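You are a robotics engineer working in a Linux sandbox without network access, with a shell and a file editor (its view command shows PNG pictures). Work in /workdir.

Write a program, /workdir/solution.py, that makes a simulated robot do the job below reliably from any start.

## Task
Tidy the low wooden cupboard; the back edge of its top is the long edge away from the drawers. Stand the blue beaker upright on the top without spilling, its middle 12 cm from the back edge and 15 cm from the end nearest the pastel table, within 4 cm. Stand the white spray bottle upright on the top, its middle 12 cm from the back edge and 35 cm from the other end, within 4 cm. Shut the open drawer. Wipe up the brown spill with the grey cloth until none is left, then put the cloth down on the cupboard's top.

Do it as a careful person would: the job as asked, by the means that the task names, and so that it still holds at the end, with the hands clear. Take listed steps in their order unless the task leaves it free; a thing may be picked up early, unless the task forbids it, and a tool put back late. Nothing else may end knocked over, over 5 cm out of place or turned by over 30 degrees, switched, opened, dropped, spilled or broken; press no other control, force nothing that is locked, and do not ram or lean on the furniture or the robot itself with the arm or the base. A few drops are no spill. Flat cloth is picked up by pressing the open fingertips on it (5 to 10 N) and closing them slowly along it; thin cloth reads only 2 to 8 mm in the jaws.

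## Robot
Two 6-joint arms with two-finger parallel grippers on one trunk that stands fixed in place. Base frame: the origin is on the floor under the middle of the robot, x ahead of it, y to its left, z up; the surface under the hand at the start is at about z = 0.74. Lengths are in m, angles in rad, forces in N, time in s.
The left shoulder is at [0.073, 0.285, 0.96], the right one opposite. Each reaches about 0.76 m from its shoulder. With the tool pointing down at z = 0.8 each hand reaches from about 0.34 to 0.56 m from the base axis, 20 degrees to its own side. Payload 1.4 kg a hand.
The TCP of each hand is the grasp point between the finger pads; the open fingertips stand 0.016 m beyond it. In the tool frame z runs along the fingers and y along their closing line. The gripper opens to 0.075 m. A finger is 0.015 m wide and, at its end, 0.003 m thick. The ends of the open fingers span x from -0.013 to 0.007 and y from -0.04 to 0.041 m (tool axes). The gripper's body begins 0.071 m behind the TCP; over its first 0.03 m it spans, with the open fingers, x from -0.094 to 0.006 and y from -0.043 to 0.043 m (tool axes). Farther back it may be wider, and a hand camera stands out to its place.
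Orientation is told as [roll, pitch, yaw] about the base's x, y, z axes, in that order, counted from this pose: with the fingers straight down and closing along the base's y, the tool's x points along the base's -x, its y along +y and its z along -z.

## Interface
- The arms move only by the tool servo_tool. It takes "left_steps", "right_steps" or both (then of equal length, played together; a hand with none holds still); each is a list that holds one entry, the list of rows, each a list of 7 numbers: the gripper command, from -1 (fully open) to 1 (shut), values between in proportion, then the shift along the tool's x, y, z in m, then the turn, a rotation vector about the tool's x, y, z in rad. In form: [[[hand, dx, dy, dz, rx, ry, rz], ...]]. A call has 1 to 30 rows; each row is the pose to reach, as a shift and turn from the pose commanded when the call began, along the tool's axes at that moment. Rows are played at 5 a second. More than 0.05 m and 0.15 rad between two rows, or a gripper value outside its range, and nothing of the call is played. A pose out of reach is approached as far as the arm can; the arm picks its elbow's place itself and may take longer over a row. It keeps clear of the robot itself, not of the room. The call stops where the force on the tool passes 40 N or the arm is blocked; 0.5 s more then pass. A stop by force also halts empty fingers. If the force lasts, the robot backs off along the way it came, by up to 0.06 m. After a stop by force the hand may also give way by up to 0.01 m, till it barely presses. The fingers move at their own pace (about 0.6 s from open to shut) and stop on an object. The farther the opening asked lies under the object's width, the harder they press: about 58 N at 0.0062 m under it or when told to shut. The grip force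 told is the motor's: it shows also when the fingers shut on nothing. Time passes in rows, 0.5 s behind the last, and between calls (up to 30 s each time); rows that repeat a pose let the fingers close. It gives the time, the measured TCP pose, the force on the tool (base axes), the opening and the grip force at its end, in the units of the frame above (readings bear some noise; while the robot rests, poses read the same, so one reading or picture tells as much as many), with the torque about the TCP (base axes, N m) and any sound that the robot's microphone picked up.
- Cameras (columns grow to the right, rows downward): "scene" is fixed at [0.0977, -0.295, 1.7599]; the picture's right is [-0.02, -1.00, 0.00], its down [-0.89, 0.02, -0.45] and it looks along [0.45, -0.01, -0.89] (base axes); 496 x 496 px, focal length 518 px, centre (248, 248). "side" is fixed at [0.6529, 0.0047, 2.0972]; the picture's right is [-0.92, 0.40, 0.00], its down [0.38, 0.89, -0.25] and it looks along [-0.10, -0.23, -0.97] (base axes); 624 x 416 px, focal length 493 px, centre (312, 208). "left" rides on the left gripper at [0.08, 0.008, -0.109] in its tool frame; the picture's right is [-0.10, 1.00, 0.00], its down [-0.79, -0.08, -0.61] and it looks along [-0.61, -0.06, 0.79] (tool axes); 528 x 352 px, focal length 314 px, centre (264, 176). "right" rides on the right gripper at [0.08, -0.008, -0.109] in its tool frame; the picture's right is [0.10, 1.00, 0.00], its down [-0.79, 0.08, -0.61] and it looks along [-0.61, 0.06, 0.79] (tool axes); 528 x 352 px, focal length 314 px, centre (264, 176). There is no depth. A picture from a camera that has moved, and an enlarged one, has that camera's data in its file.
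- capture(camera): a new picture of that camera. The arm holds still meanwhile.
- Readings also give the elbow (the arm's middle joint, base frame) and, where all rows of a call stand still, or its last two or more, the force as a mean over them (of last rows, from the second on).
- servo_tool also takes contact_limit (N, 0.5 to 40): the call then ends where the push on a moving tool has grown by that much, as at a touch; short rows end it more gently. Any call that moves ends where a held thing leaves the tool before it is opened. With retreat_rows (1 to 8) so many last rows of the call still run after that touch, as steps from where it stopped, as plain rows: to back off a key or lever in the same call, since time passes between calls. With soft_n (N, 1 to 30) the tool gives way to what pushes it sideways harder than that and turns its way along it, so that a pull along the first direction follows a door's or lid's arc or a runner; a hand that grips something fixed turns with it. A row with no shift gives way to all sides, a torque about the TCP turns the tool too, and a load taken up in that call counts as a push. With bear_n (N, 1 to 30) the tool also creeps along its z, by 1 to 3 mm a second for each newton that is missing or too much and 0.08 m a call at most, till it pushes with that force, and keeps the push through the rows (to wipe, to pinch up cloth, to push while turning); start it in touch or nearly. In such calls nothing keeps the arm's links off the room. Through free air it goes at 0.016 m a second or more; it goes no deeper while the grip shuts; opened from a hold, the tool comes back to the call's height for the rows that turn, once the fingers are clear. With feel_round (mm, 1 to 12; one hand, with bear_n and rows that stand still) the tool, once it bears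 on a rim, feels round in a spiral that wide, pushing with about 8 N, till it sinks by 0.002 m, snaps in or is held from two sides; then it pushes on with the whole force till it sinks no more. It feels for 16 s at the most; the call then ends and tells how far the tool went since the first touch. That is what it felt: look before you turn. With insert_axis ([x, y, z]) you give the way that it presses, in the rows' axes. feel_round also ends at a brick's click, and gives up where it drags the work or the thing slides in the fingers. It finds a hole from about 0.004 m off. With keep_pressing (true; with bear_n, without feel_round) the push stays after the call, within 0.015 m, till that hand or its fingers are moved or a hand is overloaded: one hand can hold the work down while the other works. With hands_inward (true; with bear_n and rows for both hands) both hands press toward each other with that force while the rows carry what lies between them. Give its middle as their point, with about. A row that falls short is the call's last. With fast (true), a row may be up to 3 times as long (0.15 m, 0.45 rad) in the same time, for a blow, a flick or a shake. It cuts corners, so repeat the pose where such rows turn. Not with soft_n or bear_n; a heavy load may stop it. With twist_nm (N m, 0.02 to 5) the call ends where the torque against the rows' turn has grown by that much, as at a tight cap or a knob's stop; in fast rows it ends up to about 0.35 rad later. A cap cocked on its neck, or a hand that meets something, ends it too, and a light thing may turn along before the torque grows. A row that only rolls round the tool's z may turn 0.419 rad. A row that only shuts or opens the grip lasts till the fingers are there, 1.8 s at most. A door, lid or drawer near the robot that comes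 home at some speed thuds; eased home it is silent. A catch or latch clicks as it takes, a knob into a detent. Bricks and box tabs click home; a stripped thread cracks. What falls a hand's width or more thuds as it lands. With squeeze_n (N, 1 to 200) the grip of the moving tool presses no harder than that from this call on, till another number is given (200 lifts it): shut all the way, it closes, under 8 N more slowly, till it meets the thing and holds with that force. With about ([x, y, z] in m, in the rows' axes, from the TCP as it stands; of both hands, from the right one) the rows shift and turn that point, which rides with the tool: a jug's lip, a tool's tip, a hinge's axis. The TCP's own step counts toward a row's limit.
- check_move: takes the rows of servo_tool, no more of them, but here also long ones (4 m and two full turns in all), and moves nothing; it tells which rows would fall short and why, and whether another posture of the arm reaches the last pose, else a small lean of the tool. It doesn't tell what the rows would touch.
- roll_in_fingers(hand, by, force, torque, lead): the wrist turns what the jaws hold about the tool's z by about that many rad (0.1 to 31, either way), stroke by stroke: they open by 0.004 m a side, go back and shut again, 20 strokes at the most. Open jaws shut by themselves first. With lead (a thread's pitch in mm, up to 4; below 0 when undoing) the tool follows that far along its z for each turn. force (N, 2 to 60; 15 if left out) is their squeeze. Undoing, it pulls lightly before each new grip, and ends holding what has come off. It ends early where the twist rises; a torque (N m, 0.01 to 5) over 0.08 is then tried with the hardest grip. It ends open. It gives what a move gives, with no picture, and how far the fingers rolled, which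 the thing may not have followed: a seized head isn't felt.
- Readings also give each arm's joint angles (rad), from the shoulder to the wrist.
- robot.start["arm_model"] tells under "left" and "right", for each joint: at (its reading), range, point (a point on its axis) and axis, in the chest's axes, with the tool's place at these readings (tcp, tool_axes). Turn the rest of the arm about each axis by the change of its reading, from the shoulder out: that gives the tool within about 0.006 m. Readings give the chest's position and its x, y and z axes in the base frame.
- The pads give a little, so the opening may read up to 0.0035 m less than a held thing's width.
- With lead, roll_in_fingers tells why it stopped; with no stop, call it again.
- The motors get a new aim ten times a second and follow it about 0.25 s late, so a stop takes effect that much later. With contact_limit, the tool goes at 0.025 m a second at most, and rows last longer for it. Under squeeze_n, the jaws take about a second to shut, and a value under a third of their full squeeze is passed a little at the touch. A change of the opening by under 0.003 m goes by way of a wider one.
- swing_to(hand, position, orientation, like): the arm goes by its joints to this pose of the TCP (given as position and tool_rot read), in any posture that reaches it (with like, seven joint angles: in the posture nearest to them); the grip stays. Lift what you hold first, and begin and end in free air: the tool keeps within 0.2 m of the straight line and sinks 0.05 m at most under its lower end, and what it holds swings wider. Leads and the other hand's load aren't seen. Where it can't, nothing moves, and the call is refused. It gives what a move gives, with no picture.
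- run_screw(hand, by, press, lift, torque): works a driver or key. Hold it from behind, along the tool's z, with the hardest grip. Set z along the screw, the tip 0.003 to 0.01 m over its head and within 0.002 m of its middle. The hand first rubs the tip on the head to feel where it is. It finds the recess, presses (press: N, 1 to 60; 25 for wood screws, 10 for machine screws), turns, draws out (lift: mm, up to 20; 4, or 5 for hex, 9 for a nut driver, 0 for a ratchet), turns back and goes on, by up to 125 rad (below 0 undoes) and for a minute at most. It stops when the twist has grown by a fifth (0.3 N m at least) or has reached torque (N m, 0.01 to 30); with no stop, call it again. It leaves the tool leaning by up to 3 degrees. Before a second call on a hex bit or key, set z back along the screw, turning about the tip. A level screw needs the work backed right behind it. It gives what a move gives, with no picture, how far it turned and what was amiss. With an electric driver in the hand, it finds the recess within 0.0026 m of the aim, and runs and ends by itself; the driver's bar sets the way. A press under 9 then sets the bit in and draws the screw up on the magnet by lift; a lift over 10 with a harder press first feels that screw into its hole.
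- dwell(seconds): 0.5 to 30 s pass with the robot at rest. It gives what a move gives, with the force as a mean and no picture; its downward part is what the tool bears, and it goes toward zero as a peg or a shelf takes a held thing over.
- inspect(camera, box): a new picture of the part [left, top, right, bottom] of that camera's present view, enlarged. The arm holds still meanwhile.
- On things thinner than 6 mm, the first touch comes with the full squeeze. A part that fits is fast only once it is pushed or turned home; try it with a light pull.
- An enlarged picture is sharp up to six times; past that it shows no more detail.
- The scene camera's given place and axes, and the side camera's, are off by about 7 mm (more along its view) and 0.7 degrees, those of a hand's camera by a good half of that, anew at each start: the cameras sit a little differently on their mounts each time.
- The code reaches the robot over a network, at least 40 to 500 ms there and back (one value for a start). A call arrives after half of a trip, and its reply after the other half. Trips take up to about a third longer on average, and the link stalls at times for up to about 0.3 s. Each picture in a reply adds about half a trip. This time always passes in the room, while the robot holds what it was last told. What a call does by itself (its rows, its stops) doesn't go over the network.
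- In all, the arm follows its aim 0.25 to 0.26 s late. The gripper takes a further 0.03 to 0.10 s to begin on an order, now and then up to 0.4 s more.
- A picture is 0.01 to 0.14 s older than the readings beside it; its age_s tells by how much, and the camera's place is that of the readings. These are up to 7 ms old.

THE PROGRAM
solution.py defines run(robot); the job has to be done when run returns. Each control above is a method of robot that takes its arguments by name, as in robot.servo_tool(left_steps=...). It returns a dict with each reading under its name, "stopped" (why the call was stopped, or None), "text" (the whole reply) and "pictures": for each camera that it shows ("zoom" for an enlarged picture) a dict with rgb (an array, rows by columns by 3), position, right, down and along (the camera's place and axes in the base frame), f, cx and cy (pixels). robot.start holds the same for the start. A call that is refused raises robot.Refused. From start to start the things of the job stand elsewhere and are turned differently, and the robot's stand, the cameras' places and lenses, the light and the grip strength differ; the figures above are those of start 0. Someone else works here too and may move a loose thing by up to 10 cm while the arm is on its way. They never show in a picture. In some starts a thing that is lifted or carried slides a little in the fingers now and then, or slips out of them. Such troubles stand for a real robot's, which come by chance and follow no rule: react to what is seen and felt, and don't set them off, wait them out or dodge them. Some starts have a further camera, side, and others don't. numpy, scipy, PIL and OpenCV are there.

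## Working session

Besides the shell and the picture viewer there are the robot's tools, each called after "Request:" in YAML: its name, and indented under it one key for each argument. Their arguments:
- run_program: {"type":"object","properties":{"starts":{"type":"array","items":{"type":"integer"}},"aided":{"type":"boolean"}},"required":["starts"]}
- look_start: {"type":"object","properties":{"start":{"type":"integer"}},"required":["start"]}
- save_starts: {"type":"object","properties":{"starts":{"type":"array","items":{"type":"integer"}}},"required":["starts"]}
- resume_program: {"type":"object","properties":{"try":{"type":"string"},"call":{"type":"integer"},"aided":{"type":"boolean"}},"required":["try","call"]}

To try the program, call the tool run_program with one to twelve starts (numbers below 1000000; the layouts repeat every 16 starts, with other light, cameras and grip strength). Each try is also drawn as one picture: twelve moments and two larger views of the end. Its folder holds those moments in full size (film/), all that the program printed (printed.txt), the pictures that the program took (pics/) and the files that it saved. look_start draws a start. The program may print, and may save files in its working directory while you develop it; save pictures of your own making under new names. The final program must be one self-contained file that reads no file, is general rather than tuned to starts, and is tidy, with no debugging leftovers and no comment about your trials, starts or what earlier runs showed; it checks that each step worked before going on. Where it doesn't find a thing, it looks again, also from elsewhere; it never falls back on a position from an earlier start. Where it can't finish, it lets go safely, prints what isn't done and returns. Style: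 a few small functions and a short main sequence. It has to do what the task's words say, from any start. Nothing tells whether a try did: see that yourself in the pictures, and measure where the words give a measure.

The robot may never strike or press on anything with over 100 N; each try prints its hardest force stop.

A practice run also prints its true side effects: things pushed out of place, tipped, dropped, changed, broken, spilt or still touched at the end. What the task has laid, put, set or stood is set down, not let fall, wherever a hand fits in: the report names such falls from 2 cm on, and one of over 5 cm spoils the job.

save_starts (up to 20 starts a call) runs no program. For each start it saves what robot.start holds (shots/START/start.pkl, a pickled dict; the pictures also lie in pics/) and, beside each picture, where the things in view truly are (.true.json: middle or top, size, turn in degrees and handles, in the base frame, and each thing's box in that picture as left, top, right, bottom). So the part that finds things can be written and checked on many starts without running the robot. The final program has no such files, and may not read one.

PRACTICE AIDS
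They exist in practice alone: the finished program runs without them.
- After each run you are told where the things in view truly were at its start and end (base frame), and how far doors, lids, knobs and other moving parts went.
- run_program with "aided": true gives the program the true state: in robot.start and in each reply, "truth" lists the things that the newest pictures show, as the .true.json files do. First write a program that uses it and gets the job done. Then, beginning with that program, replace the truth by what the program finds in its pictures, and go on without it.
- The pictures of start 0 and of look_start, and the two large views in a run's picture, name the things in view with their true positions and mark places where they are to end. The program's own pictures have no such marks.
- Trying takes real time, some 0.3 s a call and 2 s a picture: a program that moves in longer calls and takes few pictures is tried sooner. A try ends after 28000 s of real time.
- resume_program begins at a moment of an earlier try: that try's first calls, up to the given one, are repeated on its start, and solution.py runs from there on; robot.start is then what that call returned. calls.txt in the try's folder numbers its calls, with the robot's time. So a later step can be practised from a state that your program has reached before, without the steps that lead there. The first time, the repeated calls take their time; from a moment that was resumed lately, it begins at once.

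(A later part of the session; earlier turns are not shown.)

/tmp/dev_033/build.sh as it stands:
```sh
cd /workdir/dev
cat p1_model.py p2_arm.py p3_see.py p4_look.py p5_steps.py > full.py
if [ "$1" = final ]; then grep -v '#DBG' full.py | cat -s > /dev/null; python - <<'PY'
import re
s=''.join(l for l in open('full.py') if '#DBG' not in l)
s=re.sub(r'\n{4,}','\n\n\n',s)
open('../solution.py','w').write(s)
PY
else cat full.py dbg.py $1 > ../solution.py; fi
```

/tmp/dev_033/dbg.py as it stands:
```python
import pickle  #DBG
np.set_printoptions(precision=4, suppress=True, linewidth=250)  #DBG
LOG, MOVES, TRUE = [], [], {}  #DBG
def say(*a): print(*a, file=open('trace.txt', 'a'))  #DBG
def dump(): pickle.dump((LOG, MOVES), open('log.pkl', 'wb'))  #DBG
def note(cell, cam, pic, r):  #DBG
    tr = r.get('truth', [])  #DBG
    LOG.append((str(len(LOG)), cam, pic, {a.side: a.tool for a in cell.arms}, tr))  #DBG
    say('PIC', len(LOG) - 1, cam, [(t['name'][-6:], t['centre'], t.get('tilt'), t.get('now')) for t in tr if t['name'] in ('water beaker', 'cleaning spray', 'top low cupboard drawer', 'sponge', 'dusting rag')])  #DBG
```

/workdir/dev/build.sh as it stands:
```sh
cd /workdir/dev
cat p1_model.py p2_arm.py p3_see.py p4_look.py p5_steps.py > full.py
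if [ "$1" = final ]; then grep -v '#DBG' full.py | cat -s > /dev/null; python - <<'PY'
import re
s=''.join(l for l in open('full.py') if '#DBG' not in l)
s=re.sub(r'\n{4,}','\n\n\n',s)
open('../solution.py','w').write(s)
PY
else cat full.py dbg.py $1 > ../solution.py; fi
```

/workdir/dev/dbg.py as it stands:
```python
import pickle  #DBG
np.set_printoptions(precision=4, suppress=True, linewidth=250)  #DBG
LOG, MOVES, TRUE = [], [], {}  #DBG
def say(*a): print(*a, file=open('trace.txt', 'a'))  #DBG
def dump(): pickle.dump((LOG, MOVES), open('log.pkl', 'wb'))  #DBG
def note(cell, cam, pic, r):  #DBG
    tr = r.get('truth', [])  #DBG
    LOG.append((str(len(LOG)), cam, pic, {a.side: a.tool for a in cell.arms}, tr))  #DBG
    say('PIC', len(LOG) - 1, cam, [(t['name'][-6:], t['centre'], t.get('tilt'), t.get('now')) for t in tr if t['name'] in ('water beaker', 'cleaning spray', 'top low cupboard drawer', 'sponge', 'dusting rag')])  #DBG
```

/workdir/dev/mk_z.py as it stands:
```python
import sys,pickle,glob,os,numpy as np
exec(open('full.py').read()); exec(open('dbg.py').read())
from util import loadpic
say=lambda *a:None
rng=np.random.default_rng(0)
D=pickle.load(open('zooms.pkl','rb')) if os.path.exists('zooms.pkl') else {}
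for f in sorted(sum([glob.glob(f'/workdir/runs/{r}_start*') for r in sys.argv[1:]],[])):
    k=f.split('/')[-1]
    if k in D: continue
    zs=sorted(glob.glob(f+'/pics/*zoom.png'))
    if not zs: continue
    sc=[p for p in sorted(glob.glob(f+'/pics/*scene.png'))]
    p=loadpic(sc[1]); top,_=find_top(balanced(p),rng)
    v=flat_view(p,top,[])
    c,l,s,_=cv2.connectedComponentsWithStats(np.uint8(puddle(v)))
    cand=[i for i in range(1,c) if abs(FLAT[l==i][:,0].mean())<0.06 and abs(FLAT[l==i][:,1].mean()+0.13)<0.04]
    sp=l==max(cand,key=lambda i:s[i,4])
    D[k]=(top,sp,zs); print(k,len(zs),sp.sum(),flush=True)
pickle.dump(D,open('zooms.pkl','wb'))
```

```bash
cd /workdir/dev; export OMP_NUM_THREADS=1; python mk_z.py 056; python t_z2.py 056; grep -l TROUBLE ../runs/056_*/trace.txt; cat p3_see.py
```

```text
056_start305 1 2275
056_start306 1 2217
056_start307 1 2041
056_start308 1 2185
056_start309 1 2121
056_start310 1 2089
056_start311 1 2119
056_start312 1 2198
056_start313 1 2227
056_start322 1 2185
056_start323 1 2207
056_start67 1 2193


# ---------------------------------------------------------------- seeing
# A thing's shape is a list of convex parts (colour, corner points); the bottle's nozzle points along its x.

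def rings(*levels):
    """Corner points of a round part; a level is (height, half length, half width)."""
    around = heading(np.linspace(0, 2 * np.pi, 28, endpoint=False))
    return np.vstack([around * [long, wide, 0] + height * UP for height, long, wide in levels])


def slab(half, *profile):
    return np.array([[x, y, z] for x, z in profile for y in (-half, half)])


BODY = np.array([[0.0, 0.052, 0.028], [0.097, 0.0535, 0.029], [0.113, 0.05, 0.0273], [0.137, 0.038, 0.021],
                 [0.165, 0.0223, 0.0197], [0.184, 0.014, 0.0137], [0.21, 0.0135, 0.0135]])
TRIGGER = slab(0.006, (0.037, 0.202), (0.044, 0.202), (0.0465, 0.221), (0.04, 0.245), (0.032, 0.245))
HEEL = slab(0.012, (-0.041, 0.232), (-0.031, 0.226), (-0.018, 0.24), (-0.023, 0.268), (-0.033, 0.262))
SHAPES = {
    'beaker': [('blue', rings((0, 0.04, 0.04), (0.13, 0.0445, 0.0445)))],
    'bottle': [('white', rings(*pair)) for pair in zip(BODY, BODY[1:])] + [
        ('orange', rings((0.21, 0.0163, 0.0163), (0.228, 0.0163, 0.0163))),
        ('orange', rings((0.228, 0.01, 0.01), (0.24, 0.01, 0.01))),
        ('white', slab(0.012, (-0.023, 0.24), (0.01, 0.241), (0.043, 0.249), (0.043, 0.27), (-0.023, 0.268))),
        ('orange', slab(0.008, (0.043, 0.25), (0.0575, 0.25), (0.0575, 0.266), (0.043, 0.266))),
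        ('orange', TRIGGER), ('white', HEEL)],
    'sponge': [('green', slab(0.03, (-0.045, 0.008), (0.045, 0.008), (0.045, 0.03), (-0.045, 0.03)))]}
YAWS = {'beaker': [0.0], 'bottle': np.arange(16) * np.pi / 8, 'sponge': np.arange(8) * np.pi / 8}
TELLTALES = {'bottle': 'orange'}
CELL = 0.0015
FLAT = np.moveaxis(np.mgrid[-END:END:CELL, FRONT + 0.01:BACK:CELL, 0:1][..., 0], 0, -1)    # points all over the top


def bounds(name):
    points = np.vstack([points for _, points in SHAPES[name]])
    return points.min(0), points.max(0)


def grid(xs, ys, step):
    """Points of a level grid over these ranges."""
    return np.mgrid[xs[0]:xs[1]:step, ys[0]:ys[1]:step, 0:1].reshape(3, -1).T


def project(picture, points):
    seen = np.asarray(points) - picture['position']
    depth = np.maximum(seen @ picture['along'], 0.01)
    return np.stack([picture['cx'] - 0.5 + picture['f'] * (seen @ picture['right']) / depth,
                     picture['cy'] - 0.5 + picture['f'] * (seen @ picture['down']) / depth], -1)


def sample(picture, image, points):
    """An image's values where rows of points show in the picture; nan outside it."""
    return cv2.remap(image, np.float32(project(picture, points)), None, cv2.INTER_LINEAR, borderValue=[np.nan] * 3)


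def blur(image, pixels):
    return cv2.GaussianBlur(image, (0, 0), pixels)


def ramp(values, low, high):
    return np.clip((values - low) / (high - low), 0, 1)


def logs(picture):
    return np.log(blur(np.float32(picture['rgb']), 0.8) + 8)


def uncast(picture, reddish, yellowish):
    return {**picture, 'rgb': picture['rgb'] * np.exp([-reddish, 0, yellowish])}


def balanced(picture, top=None):
    """A fixed camera's picture rid of its colour cast, judged by the top's wood or, till that is found, by what is bright."""
    image = logs(picture)
    wood = image[image[..., 1] > np.percentile(image[..., 1], 75)] if top is None else sample(picture, image, place(top, FLAT))
    wood = wood[(wood.max(-1) < 5.53) & (wood[..., 1] > 4.2)]
    return uncast(picture, *np.percentile(-np.diff(wood), 65, axis=0) - (0.165, 0.25)) if len(wood) > 1000 else picture


def hand_balanced(picture):
    """A hand camera's picture rid of its colour cast, judged by the grey gripper along its lower edge."""
    edge = blur(logs(picture), 2)[-len(picture['rgb']) // 5:]
    tints = -np.diff(edge[edge[..., 1] >= np.percentile(edge[..., 1], 25)])
    return uncast(picture, *np.percentile(tints, 10, axis=0))


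def colours(picture):
    """For each colour, how much every pixel looks like it, from 0 to 1."""
    red, green, blue = logs(picture).transpose(2, 0, 1)
    lit = ramp(green, 3.2, 3.9)
    return {'wood': np.exp(-((red - green - 0.16) / 0.13) ** 4 - ((green - blue - 0.26) / 0.17) ** 4) * ramp(green, 3.9, 4.8),
            'blue': ramp(green - red, -0.03, 0.12) * ramp(blue - green, -0.3, -0.12) * lit,
            'green': ramp(green - np.maximum(red, blue), 0.05, 0.25) * lit,
            'orange': ramp(red - blue, 0.5, 1.3) * ramp(red, 4.0, 4.9),
            'white': ramp(blue - np.abs(red - blue - 0.06), 3.9, 5.4)}


def outline(picture, shape, frame, spacing):
    """The colour edges that a thing shows: for each colour, points and their outward directions in its frame."""
    canvas, hulls = np.full(picture['rgb'].shape[:2], -1, np.float32), {}
    eye = local(frame, picture['position'])
    for part in np.argsort([-np.linalg.norm(points.mean(0) - eye) for _, points in shape]):
        pixels = np.int32(16 * project(picture, place(frame, shape[part][1])))
        hulls[part] = cv2.convexHull(pixels, returnPoints=False)[:, 0]
        cv2.fillConvexPoly(canvas, pixels[hulls[part]], int(part), shift=4)
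    names, edges = np.array([colour for colour, _ in shape] + ['']), {}
    pixel = np.linalg.norm(eye) / picture['f']
    for part, hull in hulls.items():
        loop = shape[part][1][np.append(hull, hull[0])]
        length = np.append(0, np.cumsum(np.linalg.norm(np.diff(loop, axis=0), axis=1)))
        marks = np.arange(0, length[-1], spacing)
        points, ahead = (np.column_stack([np.interp(marks + lead, length, axis) for axis in loop.T]) for lead in (0, 1e-5))
        out = np.cross(ahead - points, points - eye)
        out /= np.linalg.norm(out, axis=1, keepdims=True)
        sides = place(frame, [points - 2 * pixel * out, points + 2 * pixel * out])
        x, y = np.int32(project(picture, sides) + 0.5).transpose(2, 0, 1)
        inner, outer = np.int32(canvas[np.clip(y, 0, canvas.shape[0] - 1), np.clip(x, 0, canvas.shape[1] - 1)])
        within = ((x > 8) & (y > 8) & (x < canvas.shape[1] - 8) & (y < canvas.shape[0] - 8)).all(0)
        shown = within & (inner == part) & (names[outer] != names[part])
        edges.setdefault(shape[part][0], []).extend(np.stack([points, out], 1)[shown])
    return {colour: np.array(pairs) for colour, pairs in edges.items() if pairs}


def contrast(picture, maps, edges, frames, rim, telltale=None):
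    """For each frame, how much more the colours show a rim's width inside the edges than outside them.

    White in shade can be darker than what lies behind it, so its edges count either way.
    If a telltale colour is named, a frame counts for little unless that colour shows."""
    total, trust = np.zeros(len(frames)), 0.4 if telltale else 1
    for colour, pairs in edges.items():
        inner, outer = (sample(picture, maps[colour], place(frames, pairs[:, 0] + side * pairs[:, 1])) for side in (-rim, rim))
        step = np.nan_to_num(inner - outer)
        total += (np.maximum(step, -0.8 * step) if colour == 'white' else step).sum(1)
        if colour == telltale:
            trust += 0.6 * ramp(step.mean(1), 0, 0.15)
    return trust * total / max(sum(map(len, edges.values())), 30)


def softened(picture, maps, point, rim):
    pixels = 0.7 * rim * picture['f'] / np.linalg.norm(point - picture['position'])
    return {colour: blur(image, pixels) for colour, image in maps.items()}


def top_edges():
    """The top's back edge and ends, and the upright edges under its back corners: no wood lies beyond them."""
    lines = [((-END, BACK, 0), (END, BACK, 0), (0, 1, 0), 40)]
    for side in (-1, 1):
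        corner = (side * END, BACK, 0)
        lines += [(corner, (side * END, FRONT, 0), (side, 0, 0), 20), (corner, corner - 0.25 * UP, (0.7 * side, 0.7, 0), 10)]
    return {'wood': np.vstack([np.linspace((start, out), (end, out), count) for start, end, out, count in lines])}


def find_top(picture, rng):
    """The frame of the cupboard's top, which has its drawers toward the robot, and how well it fits."""
    face, maps = grid((-0.4, 0.4), (-0.2, 0.2), 0.08), colours(picture)
    found, span = np.array([0.4, 0.0, 0.0]), np.array([0.6, 1.0, 1.2])

    def frames(p):
        return pose(np.column_stack([p[:, :2], np.full(len(p), TOP)]), np.arctan2(p[:, 1], p[:, 0]) - np.pi / 2 + p[:, 2])

    def value(p):
        covered = np.nan_to_num(sample(picture, soft['wood'], place(frames(p), face))).mean(1)
        return contrast(picture, soft, top_edges(), frames(p), rim) + 20 * rim * covered

    for rim, count in ((0.03, 1500), (0.012, 500), (0.004, 200)):
        soft = softened(picture, maps, TOP * UP, rim)
        match, found = best(value, found - span, found + span, rng, count)
        span = np.array([4, 4, 6]) * rim
    return frames(found[None])[0], match


def aligned(picture, top, span, rng):
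    """A picture with its camera turned by up to span, so that it shows the top in its known place; None if it does not."""
    maps, turn = colours(picture), np.zeros(3)

    def value(p):
        return contrast(picture, soft, top_edges(), turned(top, picture['position'], p), rim) - 0.04 * ((p / span) ** 2).sum(1)

    for rim, reach in ((0.012, span), (0.004, span / 4)):
        soft = softened(picture, maps, top[:3, 3], rim)
        match, turn = best(value, turn - reach, turn + reach, rng)
    say('aligned', round(match, 2), np.degrees(turn).round(1))  #DBG
    if match > 0.065:
        undo = Rotation.from_rotvec(-turn)
        return {**picture, **{axis: undo.apply(np.array(picture[axis])) for axis in ('right', 'down', 'along')}}


def search(picture, name, top):
    """The frame on the cupboard's top in which a thing shows best, roughly."""
    soft, tried = softened(picture, colours(picture), top[:3, 3], 0.007), []
    shifts = grid((-0.11, 0.11), (-0.12, 0.12), 0.008) @ top[:3, :3].T
    for middle in place(top, grid((-0.33, 0.34), (-0.12, 0.13), 0.22)):
        for yaw in YAWS[name]:
            frames = pose(middle + shifts, np.full(len(shifts), bearing(top[:3, 0]) + yaw))
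            edges = outline(picture, SHAPES[name], pose(middle, bearing(top[:3, 0]) + yaw), 0.008)
            values = contrast(picture, soft, edges, frames, 0.007, TELLTALES.get(name))
            tried.append((values.max(), frames[values.argmax()]))
    return max(tried, key=lambda pair: pair[0])[1]


def fit(picture, name, frame, spans, rng, pivot):
    """The frame near this one (by spans of shift, and of turn about the pivot) that fits a picture, and how well."""
    maps, spans, found = colours(picture), np.array(spans) + 1e-9, np.zeros(6)

    def frames(p):
        return shifted(turned(frame, pivot, p[:, 3:]), p[:, :3])

    def value(p):
        return contrast(picture, soft, edges, frames(p), rim, TELLTALES.get(name)) - 0.01 * ((p / spans) ** 2).sum(1)

    for rim, reach in ((0.006, 1.0), (0.003, 0.6), (0.0015, 0.3), (0.0015, 0.15)):
        soft = softened(picture, maps, pivot, rim)
        edges = outline(picture, SHAPES[name], frames(found[None])[0], 0.002)
        match, found = best(value, found - reach * spans, found + reach * spans, rng, 200, 14)
    return frames(found[None])[0], match


def drawer_gap(picture, top, share=0.18):
    """How far the drawer stands out, if its grey inside shows behind its wooden front along this share of it."""
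    gaps, across = np.mgrid[0.03:0.25:0.002, -0.38:0.38:0.01]
    red, _, blue = logs(picture).transpose(2, 0, 1)
    rims = np.stack([across, FRONT - gaps, np.full_like(gaps, DRAWER_HIGH - TOP)], -1)
    inside, front = (sample(picture, red - blue, place(top, rims + (0, back, 0))) for back in (0.03, 0.01))
    edge = (ramp(np.nan_to_num(front - inside), 0, 0.5) * (inside < 0.35)).mean(1)
    say('drawer edge', edge.max(), gaps[edge.argmax(), 0])  #DBG
    if edge.max() > share:
        return gaps[edge.argmax(), 0]


def flat_view(picture, top, boxes):
    """The colours at the points of FLAT, against that of the wood; nan where one of the boxes stands in the way."""
    image = logs(picture)
    for frame, low, high in boxes:
        corners = place(frame, list(product(*zip(np.subtract(low, 0.015), np.add(high, 0.015)))))
        if ((corners - picture['position']) @ picture['along']).min() > 0.03:
            cv2.fillConvexPoly(image, cv2.convexHull(np.int32(project(picture, corners))), [np.nan] * 3)
    view = sample(picture, image, place(top, FLAT))
    return view - np.nanmedian(view, (0, 1))


def patches(mask, least):
    """The parts of a mask over FLAT that are at least so many points wide."""
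    return cv2.morphologyEx(np.uint8(mask), cv2.MORPH_OPEN, np.ones((least, least))) > 0


def grown(mask, margin):
    return cv2.dilate(np.uint8(mask), np.ones((2 * round(margin / CELL) + 1,) * 2)) > 0


def cloth_depth(view):
    """For each point of FLAT, how far it lies inside the grey cloth."""
    grey = (view[..., 0] - view[..., 2] < -0.18) & (view[..., 1] > -0.9)
    solid = cv2.morphologyEx(cv2.medianBlur(np.uint8(grey), 7), cv2.MORPH_CLOSE, np.ones((17, 17)))
    return CELL * cv2.distanceTransform(np.pad(solid, 1), cv2.DIST_L2, 5)[1:-1, 1:-1]


def puddle(view):
    """Which points of FLAT are browner and darker than the wood."""
    return patches((view[..., 0] - view[..., 2] > 0.22) & (view[..., 2] < -0.35), 7)


def stands_out(image, by):
    """Which points of FLAT exceed those close around them by so much; a soft shadow does not."""
    levels = np.uint8(np.clip(128 + 20 * np.nan_to_num(image) / by, 0, 255))
    return patches(np.int16(levels) - cv2.medianBlur(levels, 21) >= 20, 3) & np.isfinite(image)


def stains(view):
    """Which points of FLAT are a little browner or much darker than the wood around them."""
    return stands_out(view[..., 0] - view[..., 2], 0.045) | stands_out(-view[..., 2], 0.3) | puddle(view)
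```

View /workdir/dev/v.png

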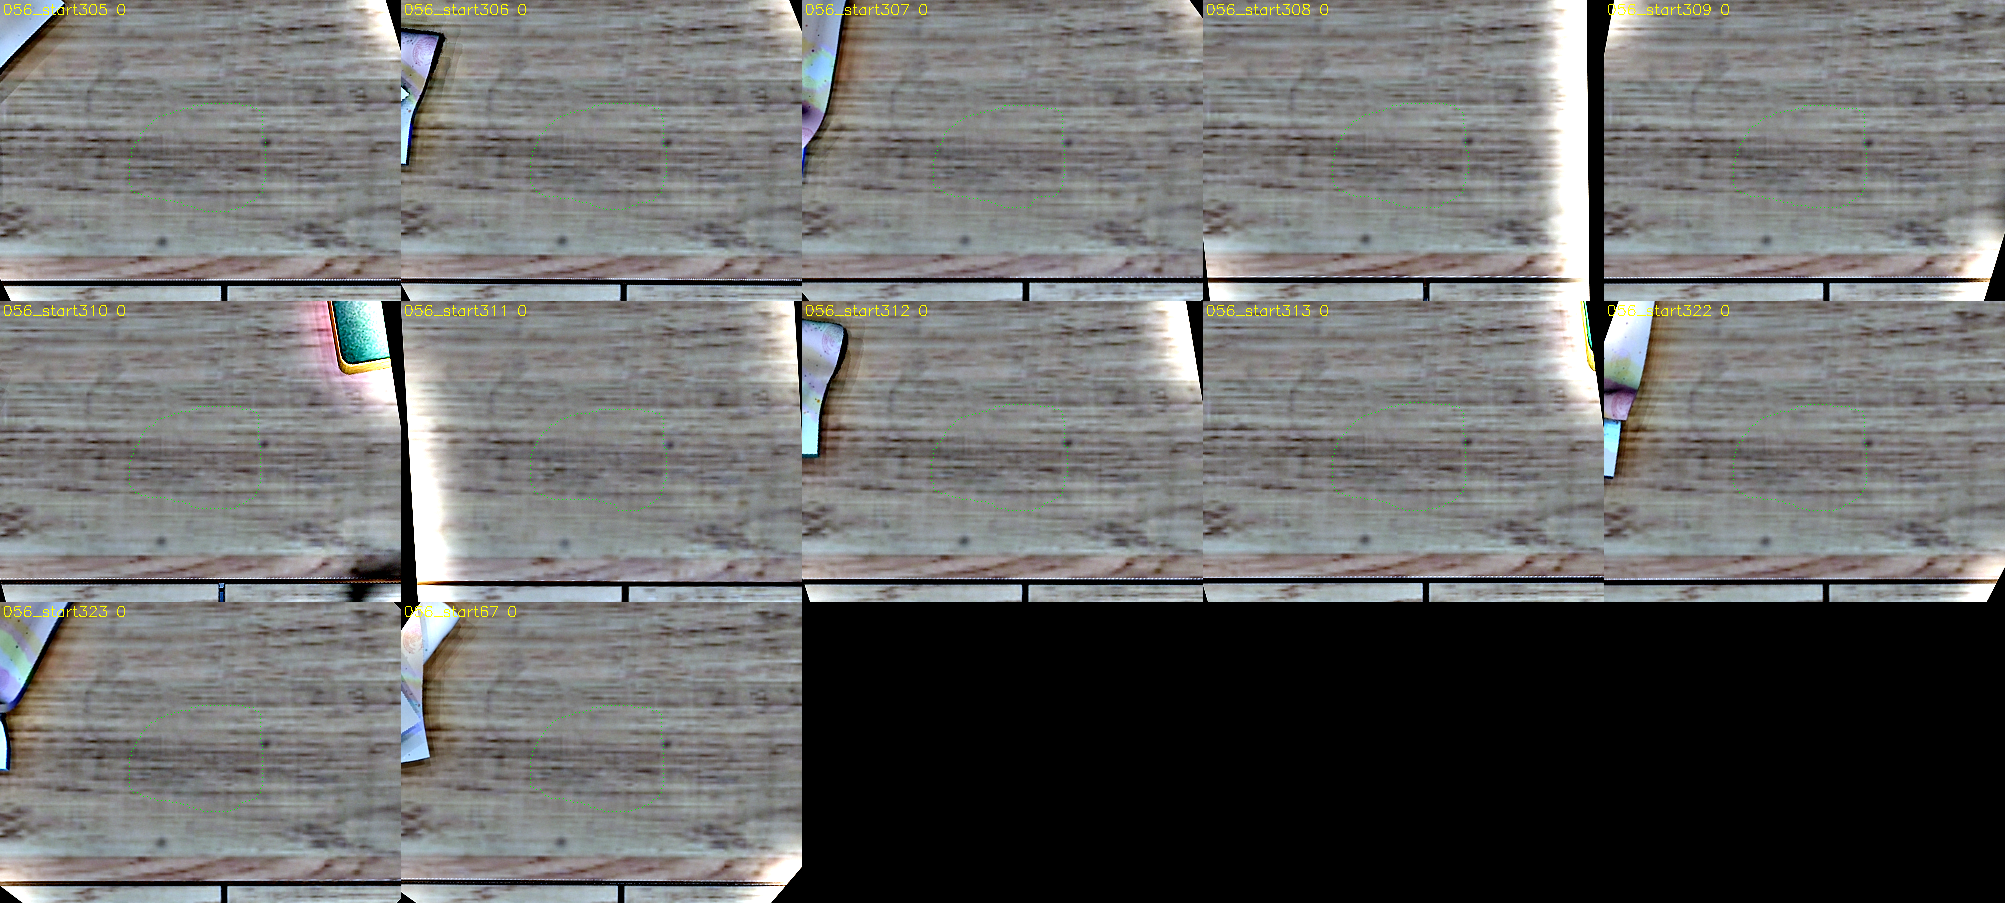

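```bash
cd /workdir/dev; bash build.sh final; cd ..; python -m py_compile solution.py && echo compiled; grep -n 'DBG\|say(\|note(\|dump(\|pickle\|open(\|truth\|\.aim\b' solution.py; wc solution.py; awk 'length>130' solution.py | wc -l; python - <<'EOF'
import ast,re,collections
s=open('solution.py').read(); t=ast.parse(s)
names=[n.name for n in ast.walk(t) if isinstance(n,(ast.FunctionDef,ast.ClassDef))]+[x.id for n in t.body if isinstance(n,ast.Assign) for x in ast.walk(n.targets[0]) if isinstance(x,ast.Name)]
print('unused',[n for n in set(names) if len(re.findall(r'\b'+n+r'\b',s))<2])
print('longest',sorted(((n.end_lineno-n.lineno+1,n.name) for n in ast.walk(t) if isinstance(n,ast.FunctionDef)),reverse=True)[:6])
EOF
grep -n '#' solution.py | grep -v '# -----' | cut -c1-170; ls runs | sed 's/.*start//' | sort -n | uniq | tr '\n' ' '; ls shots | sort -n | tr '\n' ' '; cat dev/mk_z.py; md5sum solution.py
```

```text
compiled
 1229  7436 58865 solution.py
0
unused []
longest [(31, 'plan_push'), (30, 'plan_carry'), (25, 'plan_wipe'), (24, 'outline'), (22, 'travel'), (22, 'forward')]
15:TOP = 0.74                                    # height of the cupboard's top
16:END, BACK, FRONT = 0.45, 0.235, -0.235        # its edges in its own frame: x to the right, y to the back
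17:DRAWER_HIGH = 0.48                            # height of the drawer's upper edge
90:# A posture is (yaw, shoulder, elbow, wrist pitch, wrist bend, roll), alike for both arms.
96:STIFFNESS = np.array([80.0, 80.0, 80.0, 10.0, 10.0, 10.0])    # N m per rad
183:# An obstacle is (frame, lowest corner, highest corner).
185:ROOMY = 0.055                                 # the clearance that a travelling arm keeps where it can
257:TIP = np.array([0.007, 0.0, 0.016])           # the fingers' foremost corner, in the tool's frame
285:        self.offset = np.zeros(3)             # from where the scene camera sees a place to where this arm reads it
464:# A thing's shape is a list of convex parts (colour, corner points); the bottle's nozzle points along its x.
492:FLAT = np.moveaxis(np.mgrid[-END:END:CELL, FRONT + 0.01:BACK:CELL, 0:1][..., 0], 0, -1)    # points all over the top
734:# Postures, but for the yaw.
869:# low and high bound what poses takes after the yaw; far, near and away are the hand's stand-offs (see backed).
902:    axis = start - arm.offset / 2             # the thing truly stands between where scene and hand show it
1197:# A step is (title, check, action); at the end the standing things are checked once more.
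0 1 2 3 4 5 6 7 8 9 10 11 14 15 17 18 19 20 21 23 24 26 28 29 30 31 36 39 41 47 50 52 56 60 67 70 81 93 112 128 130 131 132 133 134 135 137 138 139 142 143 144 148 149 150 153 155 158 160 161 162 163 164 165 166 168 169 170 173 175 181 183 185 186 190 191 202 208 211 218 224 227 234 250 305 306 307 308 309 310 311 312 313 322 323 999 1047 1063 2009 2023 2035 2037 0 1 2 3 4 5 6 7 8 9 10 11 12 13 14 15 16 17 18 19 20 21 22 23 24 25 26 27 28 29 30 31 32 33 34 35 185 999 1000 1001 1015 1016 1017 1031 1032 1033 1047 1048 1049 1063 1064 1065 1081 1097 1113 1129 2000 2001 2002 2003 2004 2005 2006 2007 2008 2009 2010 2011 2012 2013 2014 2015 2016 2017 2018 2019 2020 2021 2022 2023 2024 2025 2026 2027 2028 2029 2030 2031 2032 2033 2034 2035 2036 2037 2038 2039 import sys,pickle,glob,os,numpy as np
exec(open('full.py').read()); exec(open('dbg.py').read())
from util import loadpic
say=lambda *a:None
rng=np.random.default_rng(0)
D=pickle.load(open('zooms.pkl','rb')) if os.path.exists('zooms.pkl') else {}
for f in sorted(sum([glob.glob(f'/workdir/runs/{r}_start*') for r in sys.argv[1:]],[])):
    k=f.split('/')[-1]
    if k in D: continue
    zs=sorted(glob.glob(f+'/pics/*zoom.png'))
    if not zs: continue
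    sc=[p for p in sorted(glob.glob(f+'/pics/*scene.png'))]
    p=loadpic(sc[1]); top,_=find_top(balanced(p),rng)
    v=flat_view(p,top,[])
    c,l,s,_=cv2.connectedComponentsWithStats(np.uint8(puddle(v)))
    cand=[i for i in range(1,c) if abs(FLAT[l==i][:,0].mean())<0.06 and abs(FLAT[l==i][:,1].mean()+0.13)<0.04]
    sp=l==max(cand,key=lambda i:s[i,4])
    D[k]=(top,sp,zs); print(k,len(zs),sp.sum(),flush=True)
pickle.dump(D,open('zooms.pkl','wb'))
b07958c647a728caadd0af3083d6f08f  solution.py
```

Request:
run_program:
  starts: [410,411,412,413,414,415,416,417,418,419,420,421]

```text
start 410: the program ran to its end; ended at 342 s after 164 calls; force stops 0; side effects: none; picture: runs/057_start410/film.png
truly, at the start (base frame, m): water beaker middle [0.632, -0.565, 0.805], turned -62.0 degrees; low cupboard top top [0.506, -0.435, 0.74], turned -135.0 degrees; cleaning spray middle [0.772, -0.385, 0.875], turned 63.0 degrees; top low cupboard drawer middle [0.371, -0.3, 0.355], slid to 0.1 (shut 0.0, open 0.365); dusting rag middle [0.637, -0.172, 0.743]; sponge middle [0.366, -0.51, 0.756]; right low cupboard door middle [0.181, -0.425, 0.61], turned to 0.0 degrees (shut 0.0, open 108.0); lid middle [-0.065, -0.843, 0.877], turned -135.0 degrees; spare rice jar middle [-0.065, -0.843, 0.807], turned -135.0 degrees
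truly, at the end (base frame, m): water beaker middle [0.381, -0.727, 0.805], turned -97.0 degrees; low cupboard top top [0.506, -0.435, 0.74], turned -135.0 degrees; cleaning spray middle [0.641, -0.432, 0.875], turned -3.0 degrees; top low cupboard drawer middle [0.442, -0.371, 0.355], slid to -0.0 (shut 0.0, open 0.365); dusting rag middle [0.598, -0.203, 0.755]
truly, parts that move: top low cupboard drawer slides from 0 (shut) to 365 (open) mm: 100 at the start, -0 to 100 on the way, -0 at the end; right low cupboard door turns from 0 (shut) to 108 (open) degrees: 0 at the start, 0 to 0 on the way, 0 at the end; cleaning spray trigger turns from 0 (shut) to 20 (open) degrees: -0 at the start, -0 to -0 on the way, -0 at the end; left low cupboard door turns from 0 (shut) to 108 (open) degrees: 0 at the start, 0 to 0 on the way, 0 at the end
Done: stand the beaker at its place
Done: stand the bottle at its place
Done: shut the drawer
Done: wipe up the spill and put the cloth down

start 411: the program ran to its end; ended at 332 s after 150 calls; force stops 0; side effects: none; picture: runs/057_start411/film.png
truly, at the start (base frame, m): water beaker middle [0.419, -0.567, 0.805], turned 52.0 degrees; low cupboard top top [0.506, -0.435, 0.74], turned -135.0 degrees; cleaning spray middle [0.772, -0.265, 0.875], turned -132.0 degrees; top low cupboard drawer middle [0.371, -0.301, 0.355], slid to 0.1 (shut 0.0, open 0.365); dusting rag middle [0.637, -0.173, 0.743]; sponge middle [0.273, -0.604, 0.756]; lid middle [-0.065, -0.843, 0.877], turned -135.0 degrees; right low cupboard door middle [0.181, -0.425, 0.61], turned to 0.0 degrees (shut 0.0, open 108.0); spare rice jar middle [-0.065, -0.843, 0.807], turned -135.0 degrees
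truly, at the end (base frame, m): water beaker middle [0.362, -0.712, 0.805], turned 45.0 degrees; low cupboard top top [0.506, -0.435, 0.74], turned -135.0 degrees; cleaning spray middle [0.647, -0.435, 0.875], turned 178.0 degrees; top low cupboard drawer middle [0.442, -0.371, 0.355], slid to -0.0 (shut 0.0, open 0.365); dusting rag middle [0.612, -0.204, 0.753]; lid middle [-0.065, -0.843, 0.877], turned -135.0 degrees
truly, parts that move: top low cupboard drawer slides from 0 (shut) to 365 (open) mm: 100 at the start, -0 to 100 on the way, -0 at the end; right low cupboard door turns from 0 (shut) to 108 (open) degrees: 0 at the start, 0 to 0 on the way, 0 at the end; cleaning spray trigger turns from 0 (shut) to 20 (open) degrees: -0 at the start, -0 to -0 on the way, -0 at the end; left low cupboard door turns from 0 (shut) to 108 (open) degrees: 0 at the start, 0 to 0 on the way, 0 at the end; bottom low cupboard drawer slides from 0 (shut) to 365 (open) mm: 0 at the start, 0 to 0 on the way, 0 at the end
Done: stand the beaker at its place
Done: stand the bottle at its place
Done: shut the drawer
Done: wipe up the spill and put the cloth down

start 412: the program ran to its end; ended at 297 s after 131 calls; force stops 0; side effects: none; picture: runs/057_start412/film.png
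truly, at the start (base frame, m): water beaker middle [0.545, -0.605, 0.805], turned 112.0 degrees; low cupboard top top [0.506, -0.435, 0.74], turned -135.0 degrees; cleaning spray middle [0.767, -0.375, 0.875], turned 128.0 degrees; top low cupboard drawer middle [0.371, -0.3, 0.355], slid to 0.1 (shut 0.0, open 0.365); dusting rag middle [0.637, -0.172, 0.743]; sponge middle [0.284, -0.593, 0.756]; lid middle [-0.065, -0.843, 0.877], turned -135.0 degrees; right low cupboard door middle [0.181, -0.425, 0.61], turned to 0.0 degrees (shut 0.0, open 108.0); left low cupboard door middle [0.496, -0.11, 0.61], turned to 0.0 degrees (shut 0.0, open 108.0)
truly, at the end (base frame, m): water beaker middle [0.362, -0.723, 0.805], turned 88.0 degrees; low cupboard top top [0.506, -0.435, 0.74], turned -135.0 degrees; cleaning spray middle [0.657, -0.436, 0.875], turned 157.0 degrees; top low cupboard drawer middle [0.441, -0.371, 0.355], slid to 0.0009 (shut 0.0, open 0.365); dusting rag middle [0.613, -0.216, 0.753]; lid middle [-0.065, -0.843, 0.877], turned -135.0 degrees
truly, parts that move: top low cupboard drawer slides from 0 (shut) to 365 (open) mm: 100 at the start, 0.9 to 100 on the way, 0.9 at the end; right low cupboard door turns from 0 (shut) to 108 (open) degrees: 0 at the start, 0 to 0 on the way, 0 at the end; left low cupboard door turns from 0 (shut) to 108 (open) degrees: 0 at the start, 0 to 0 on the way, 0 at the end; cleaning spray trigger turns from 0 (shut) to 20 (open) degrees: -0 at the start, -0 to -0 on the way, -0 at the end
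Done: stand the beaker at its place
Done: stand the bottle at its place
Done: shut the drawer
Done: wipe up the spill and put the cloth down

start 413: the program ran to its end; ended at 325 s after 135 calls; force stops 0; side effects: none; picture: runs/057_start413/film.png
truly, at the start (base frame, m): water beaker middle [0.203, -0.586, 0.805], turned -52.0 degrees; low cupboard top top [0.3, -0.515, 0.74], turned -180.0 degrees; cleaning spray middle [0.623, -0.674, 0.875], turned -149.0 degrees; top low cupboard drawer middle [0.3, -0.325, 0.355], slid to 0.1 (shut 0.0, open 0.365); dusting rag middle [0.578, -0.422, 0.743]
truly, at the end (base frame, m): water beaker middle [-0.005, -0.612, 0.805], turned -80.0 degrees; low cupboard top top [0.3, -0.515, 0.74], turned -180.0 degrees; cleaning spray middle [0.405, -0.618, 0.875], turned -165.0 degrees; top low cupboard drawer middle [0.3, -0.425, 0.355], slid to -0.0 (shut 0.0, open 0.365); dusting rag middle [0.568, -0.411, 0.753]; cleaning spray trigger middle [0.44, -0.608, 0.965], turned to -0.0 degrees (shut 0.0, open 20.0)
truly, parts that move: top low cupboard drawer slides from 0 (shut) to 365 (open) mm: 100 at the start, -0 to 100 on the way, -0 at the end; cleaning spray trigger turns from 0 (shut) to 20 (open) degrees: -0 at the start, -0 to -0 on the way, -0 at the end; right low cupboard door turns from 0 (shut) to 108 (open) degrees: 0 at the start, 0 to 0 on the way, 0 at the end; left low cupboard door turns from 0 (shut) to 108 (open) degrees: 0 at the start, 0 to 0 on the way, 0 at the end; bottom low cupboard drawer slides from 0 (shut) to 365 (open) mm: 0 at the start, 0 to 0 on the way, 0 at the end
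Done: stand the beaker at its place
Done: stand the bottle at its place
Done: shut the drawer
Done: wipe up the spill and put the cloth down

start 414: the program ran to its end; ended at 291 s after 125 calls; force stops 0; side effects: none; picture: runs/057_start414/film.png
truly, at the start (base frame, m): water beaker middle [0.157, -0.627, 0.805], turned 105.0 degrees; low cupboard top top [0.3, -0.515, 0.74], turned -180.0 degrees; cleaning spray middle [0.698, -0.602, 0.875], turned -131.0 degrees; top low cupboard drawer middle [0.3, -0.325, 0.355], slid to 0.1 (shut 0.0, open 0.365); dusting rag middle [0.578, -0.422, 0.743]; sponge middle [0.055, -0.47, 0.756]
truly, at the end (base frame, m): water beaker middle [0.01, -0.621, 0.805], turned 80.0 degrees; low cupboard top top [0.3, -0.515, 0.74], turned -180.0 degrees; cleaning spray middle [0.398, -0.61, 0.875], turned -148.0 degrees; top low cupboard drawer middle [0.3, -0.425, 0.355], slid to -0.0 (shut 0.0, open 0.365); dusting rag middle [0.573, -0.413, 0.751]; sponge middle [0.055, -0.47, 0.756]
truly, parts that move: top low cupboard drawer slides from 0 (shut) to 365 (open) mm: 100 at the start, -0 to 100 on the way, -0 at the end; right low cupboard door turns from 0 (shut) to 108 (open) degrees: 0 at the start, 0 to 0 on the way, 0 at the end; cleaning spray trigger turns from 0 (shut) to 20 (open) degrees: -0 at the start, -0 to -0 on the way, -0 at the end; left low cupboard door turns from 0 (shut) to 108 (open) degrees: 0 at the start, 0 to 0 on the way, 0 at the end
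Done: stand the beaker at its place
Done: stand the bottle at its place
Done: shut the drawer
Done: wipe up the spill and put the cloth down

start 415: the program ran to its end; ended at 367 s after 148 calls; force stops 0; side effects: none; picture: runs/057_start415/film.png
truly, at the start (base frame, m): water beaker middle [0.245, -0.687, 0.805], turned 91.0 degrees; low cupboard top top [0.3, -0.515, 0.74], turned -180.0 degrees; cleaning spray middle [0.572, -0.639, 0.875], turned 17.0 degrees; top low cupboard drawer middle [0.3, -0.325, 0.355], slid to 0.1 (shut 0.0, open 0.365); dusting rag middle [0.578, -0.422, 0.743]; sponge middle [0.1, -0.525, 0.756]
truly, at the end (base frame, m): water beaker middle [0.039, -0.633, 0.805], turned 63.0 degrees; low cupboard top top [0.3, -0.515, 0.74], turned -180.0 degrees; cleaning spray middle [0.419, -0.639, 0.875], turned -44.0 degrees; top low cupboard drawer middle [0.3, -0.425, 0.355], slid to -0.0 (shut 0.0, open 0.365); dusting rag middle [0.558, -0.402, 0.758]; sponge middle [0.1, -0.525, 0.756]
truly, parts that move: top low cupboard drawer slides from 0 (shut) to 365 (open) mm: 100 at the start, -0 to 100 on the way, -0 at the end; cleaning spray trigger turns from 0 (shut) to 20 (open) degrees: -0 at the start, -0 to -0 on the way, -0 at the end; right low cupboard door turns from 0 (shut) to 108 (open) degrees: 0 at the start, 0 to 0 on the way, 0 at the end; left low cupboard door turns from 0 (shut) to 108 (open) degrees: 0 at the start, 0 to 0 on the way, 0 at the end; bottom low cupboard drawer slides from 0 (shut) to 365 (open) mm: 0 at the start, 0 to 0 on the way, 0 at the end
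Done: stand the beaker at its place
Done: stand the bottle at its place
Done: shut the drawer
Done: wipe up the spill and put the cloth down

start 416: the program ran to its end; ended at 313 s after 143 calls; force stops 0; side effects: none; picture: runs/057_start416/film.png
truly, at the start (base frame, m): water beaker middle [0.464, -0.585, 0.805], turned 99.0 degrees; low cupboard top top [0.506, -0.364, 0.74], turned -135.0 degrees; cleaning spray middle [0.787, -0.206, 0.875], turned 121.0 degrees; top low cupboard drawer middle [0.371, -0.23, 0.355], slid to 0.1 (shut 0.0, open 0.365); dusting rag middle [0.637, -0.102, 0.743]; sponge middle [0.385, -0.421, 0.756]; lid middle [-0.065, -0.772, 0.877], turned -135.0 degrees; spare rice jar middle [-0.065, -0.772, 0.807], turned -135.0 degrees; left low cupboard door middle [0.496, -0.039, 0.61], turned to 0.0 degrees (shut 0.0, open 108.0)
truly, at the end (base frame, m): water beaker middle [0.379, -0.634, 0.805], turned 85.0 degrees; low cupboard top top [0.506, -0.364, 0.74], turned -135.0 degrees; cleaning spray middle [0.648, -0.34, 0.875], turned 159.0 degrees; top low cupboard drawer middle [0.442, -0.3, 0.355], slid to -0.0 (shut 0.0, open 0.365); dusting rag middle [0.604, -0.16, 0.756]
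truly, parts that move: top low cupboard drawer slides from 0 (shut) to 365 (open) mm: 100 at the start, -0 to 100 on the way, -0 at the end; left low cupboard door turns from 0 (shut) to 108 (open) degrees: 0 at the start, 0 to 0 on the way, 0 at the end; cleaning spray trigger turns from 0 (shut) to 20 (open) degrees: -0 at the start, -0 to -0 on the way, -0 at the end; right low cupboard door turns from 0 (shut) to 108 (open) degrees: 0 at the start, 0 to 0 on the way, 0 at the end
Done: stand the beaker at its place
Done: stand the bottle at its place
Done: shut the drawer
Done: wipe up the spill and put the cloth down

start 417: the program ran to its end; ended at 279 s after 128 calls; force stops 1, the hardest at 40 N; side effects: none; picture: runs/057_start417/film.png
truly, at the start (base frame, m): water beaker middle [0.697, 0.473, 0.805], turned 16.0 degrees; low cupboard top top [0.506, 0.435, 0.74], turned -45.0 degrees; cleaning spray middle [0.355, 0.828, 0.875], turned -115.0 degrees; top low cupboard drawer middle [0.371, 0.301, 0.355], slid to 0.1 (shut 0.0, open 0.365); dusting rag middle [0.243, 0.566, 0.743]; left low cupboard door middle [0.181, 0.425, 0.61], turned to 0.0 degrees (shut 0.0, open 108.0); sponge middle [0.595, 0.241, 0.756]; right low cupboard door middle [0.496, 0.11, 0.61], turned to 0.0 degrees (shut 0.0, open 108.0)
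truly, at the end (base frame, m): water beaker middle [0.789, 0.307, 0.805], turned 13.0 degrees; low cupboard top top [0.506, 0.435, 0.74], turned -45.0 degrees; cleaning spray middle [0.5, 0.59, 0.875], turned -127.0 degrees; top low cupboard drawer middle [0.442, 0.371, 0.355], slid to -0.0 (shut 0.0, open 0.365); dusting rag middle [0.286, 0.546, 0.756]
truly, parts that move: top low cupboard drawer slides from 0 (shut) to 365 (open) mm: 100 at the start, -0 to 100 on the way, -0 at the end; left low cupboard door turns from 0 (shut) to 108 (open) degrees: 0 at the start, 0 to 0 on the way, 0 at the end; right low cupboard door turns from 0 (shut) to 108 (open) degrees: 0 at the start, 0 to 0 on the way, 0 at the end; cleaning spray trigger turns from 0 (shut) to 20 (open) degrees: -0 at the start, -0 to -0 on the way, -0 at the end
Done: stand the beaker at its place
Done: stand the bottle at its place
Done: shut the drawer
Done: wipe up the spill and put the cloth down

start 418: the program ran to its end; ended at 301 s after 131 calls; force stops 0; side effects: none; picture: runs/057_start418/film.png
truly, at the start (base frame, m): water beaker middle [0.509, -0.489, 0.805], turned -16.0 degrees; low cupboard top top [0.576, -0.293, 0.74], turned -135.0 degrees; cleaning spray middle [0.794, -0.265, 0.875], turned -9.0 degrees; top low cupboard drawer middle [0.442, -0.159, 0.355], slid to 0.1 (shut 0.0, open 0.365); dusting rag middle [0.708, -0.031, 0.743]; lid middle [0.006, -0.701, 0.877], turned -135.0 degrees; sponge middle [0.342, -0.465, 0.756]; spare rice jar middle [0.006, -0.701, 0.807], turned -135.0 degrees; grimy pastel middle [-0.134, -0.672, 0.751], turned -49.0 degrees
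truly, at the end (base frame, m): water beaker middle [0.428, -0.57, 0.805], turned -43.0 degrees; low cupboard top top [0.576, -0.293, 0.74], turned -135.0 degrees; cleaning spray middle [0.724, -0.299, 0.875], turned -1.0 degrees; top low cupboard drawer middle [0.513, -0.23, 0.355], slid to -0.0 (shut 0.0, open 0.365); dusting rag middle [0.667, -0.082, 0.755]
truly, parts that move: top low cupboard drawer slides from 0 (shut) to 365 (open) mm: 100 at the start, -0 to 100 on the way, -0 at the end; cleaning spray trigger turns from 0 (shut) to 20 (open) degrees: -0 at the start, -0 to -0 on the way, -0 at the end; right low cupboard door turns from 0 (shut) to 108 (open) degrees: 0 at the start, 0 to 0 on the way, 0 at the end; left low cupboard door turns from 0 (shut) to 108 (open) degrees: 0 at the start, 0 to 0 on the way, 0 at the end
Done: stand the beaker at its place
Done: stand the bottle at its place
Done: shut the drawer
Done: wipe up the spill and put the cloth down

start 419: the program ran to its end; ended at 356 s after 134 calls; force stops 0; side effects: none; picture: runs/057_start419/film.png
truly, at the start (base frame, m): water beaker middle [0.549, -0.459, 0.805], turned -172.0 degrees; low cupboard top top [0.576, -0.293, 0.74], turned -135.0 degrees; cleaning spray middle [0.816, -0.276, 0.875], turned 155.0 degrees; top low cupboard drawer middle [0.442, -0.159, 0.355], slid to 0.1 (shut 0.0, open 0.365); dusting rag middle [0.708, -0.031, 0.743]; sponge middle [0.337, -0.47, 0.756]; right low cupboard door middle [0.251, -0.284, 0.61], turned to 0.0 degrees (shut 0.0, open 108.0)
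truly, at the end (base frame, m): water beaker middle [0.432, -0.569, 0.805], turned 167.0 degrees; low cupboard top top [0.576, -0.293, 0.74], turned -135.0 degrees; cleaning spray middle [0.73, -0.292, 0.875], turned 161.0 degrees; top low cupboard drawer middle [0.512, -0.23, 0.355], slid to 0.0004 (shut 0.0, open 0.365); dusting rag middle [0.639, -0.061, 0.754]; lid middle [0.006, -0.701, 0.877], turned -135.0 degrees; sponge middle [0.337, -0.47, 0.756]; spare rice jar middle [0.006, -0.701, 0.807], turned -135.0 degrees
truly, parts that move: top low cupboard drawer slides from 0 (shut) to 365 (open) mm: 100 at the start, 0.4 to 100 on the way, 0.4 at the end; right low cupboard door turns from 0 (shut) to 108 (open) degrees: 0 at the start, 0 to 0 on the way, 0 at the end; cleaning spray trigger turns from 0 (shut) to 20 (open) degrees: -0 at the start, -0 to -0 on the way, -0 at the end; left low cupboard door turns from 0 (shut) to 108 (open) degrees: 0 at the start, 0 to 0 on the way, 0 at the end; bottom low cupboard drawer slides from 0 (shut) to 365 (open) mm: 0 at the start, 0 to 0 on the way, 0 at the end
Done: stand the beaker at its place
Done: stand the bottle at its place
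Done: shut the drawer
Done: wipe up the spill and put the cloth down

start 420: the program ran to its end; ended at 283 s after 135 calls; force stops 0; side effects: none; picture: runs/057_start420/film.png
truly, at the start (base frame, m): water beaker middle [0.174, -0.652, 0.805], turned 43.0 degrees; low cupboard top top [0.3, -0.515, 0.74], turned -180.0 degrees; cleaning spray middle [0.544, -0.632, 0.875], turned -139.0 degrees; top low cupboard drawer middle [0.3, -0.325, 0.355], slid to 0.1 (shut 0.0, open 0.365); dusting rag middle [0.578, -0.422, 0.743]; sponge middle [0.017, -0.47, 0.756]
truly, at the end (base frame, m): water beaker middle [0.004, -0.615, 0.805], turned 17.0 degrees; low cupboard top top [0.3, -0.515, 0.74], turned -180.0 degrees; cleaning spray middle [0.407, -0.608, 0.875], turned -152.0 degrees; top low cupboard drawer middle [0.3, -0.425, 0.355], slid to -0.0 (shut 0.0, open 0.365); dusting rag middle [0.564, -0.437, 0.753]
truly, parts that move: top low cupboard drawer slides from 0 (shut) to 365 (open) mm: 100 at the start, -0 to 100 on the way, -0 at the end; cleaning spray trigger turns from 0 (shut) to 20 (open) degrees: -0 at the start, -0 to -0 on the way, -0 at the end; right low cupboard door turns from 0 (shut) to 108 (open) degrees: 0 at the start, 0 to 0 on the way, 0 at the end; left low cupboard door turns from 0 (shut) to 108 (open) degrees: 0 at the start, 0 to 0 on the way, 0 at the end; bottom low cupboard drawer slides from 0 (shut) to 365 (open) mm: 0 at the start, 0 to 0 on the way, 0 at the end
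Done: stand the beaker at its place
Done: stand the bottle at its place
Done: shut the drawer
Done: wipe up the spill and put the cloth down

start 421: the program ran to its end; ended at 329 s after 140 calls; force stops 0; side effects: none; picture: runs/057_start421/film.png
truly, at the start (base frame, m): water beaker middle [0.194, -0.591, 0.805], turned -82.0 degrees; low cupboard top top [0.3, -0.515, 0.74], turned -180.0 degrees; cleaning spray middle [0.514, -0.697, 0.875], turned 163.0 degrees; top low cupboard drawer middle [0.3, -0.325, 0.355], slid to 0.1 (shut 0.0, open 0.365); dusting rag middle [0.578, -0.422, 0.743]; sponge middle [0.005, -0.47, 0.756]; cleaning spray trigger middle [0.549, -0.708, 0.965], turned to -0.0 degrees (shut 0.0, open 20.0)
truly, at the end (base frame, m): water beaker middle [0.005, -0.611, 0.805], turned -122.0 degrees; low cupboard top top [0.3, -0.515, 0.74], turned -180.0 degrees; cleaning spray middle [0.412, -0.616, 0.875], turned -175.0 degrees; top low cupboard drawer middle [0.3, -0.425, 0.355], slid to -0.0 (shut 0.0, open 0.365); dusting rag middle [0.577, -0.437, 0.757]
truly, parts that move: top low cupboard drawer slides from 0 (shut) to 365 (open) mm: 100 at the start, -0 to 100 on the way, -0 at the end; cleaning spray trigger turns from 0 (shut) to 20 (open) degrees: -0 at the start, -0 to -0 on the way, -0 at the end; right low cupboard door turns from 0 (shut) to 108 (open) degrees: 0 at the start, 0 to 0 on the way, 0 at the end; left low cupboard door turns from 0 (shut) to 108 (open) degrees: 0 at the start, 0 to 0 on the way, 0 at the end; bottom low cupboard drawer slides from 0 (shut) to 365 (open) mm: 0 at the start, 0 to 0 on the way, 0 at the end
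Done: stand the beaker at its place
Done: stand the bottle at its place
Done: shut the drawer
Done: wipe up the spill and put the cloth down
```

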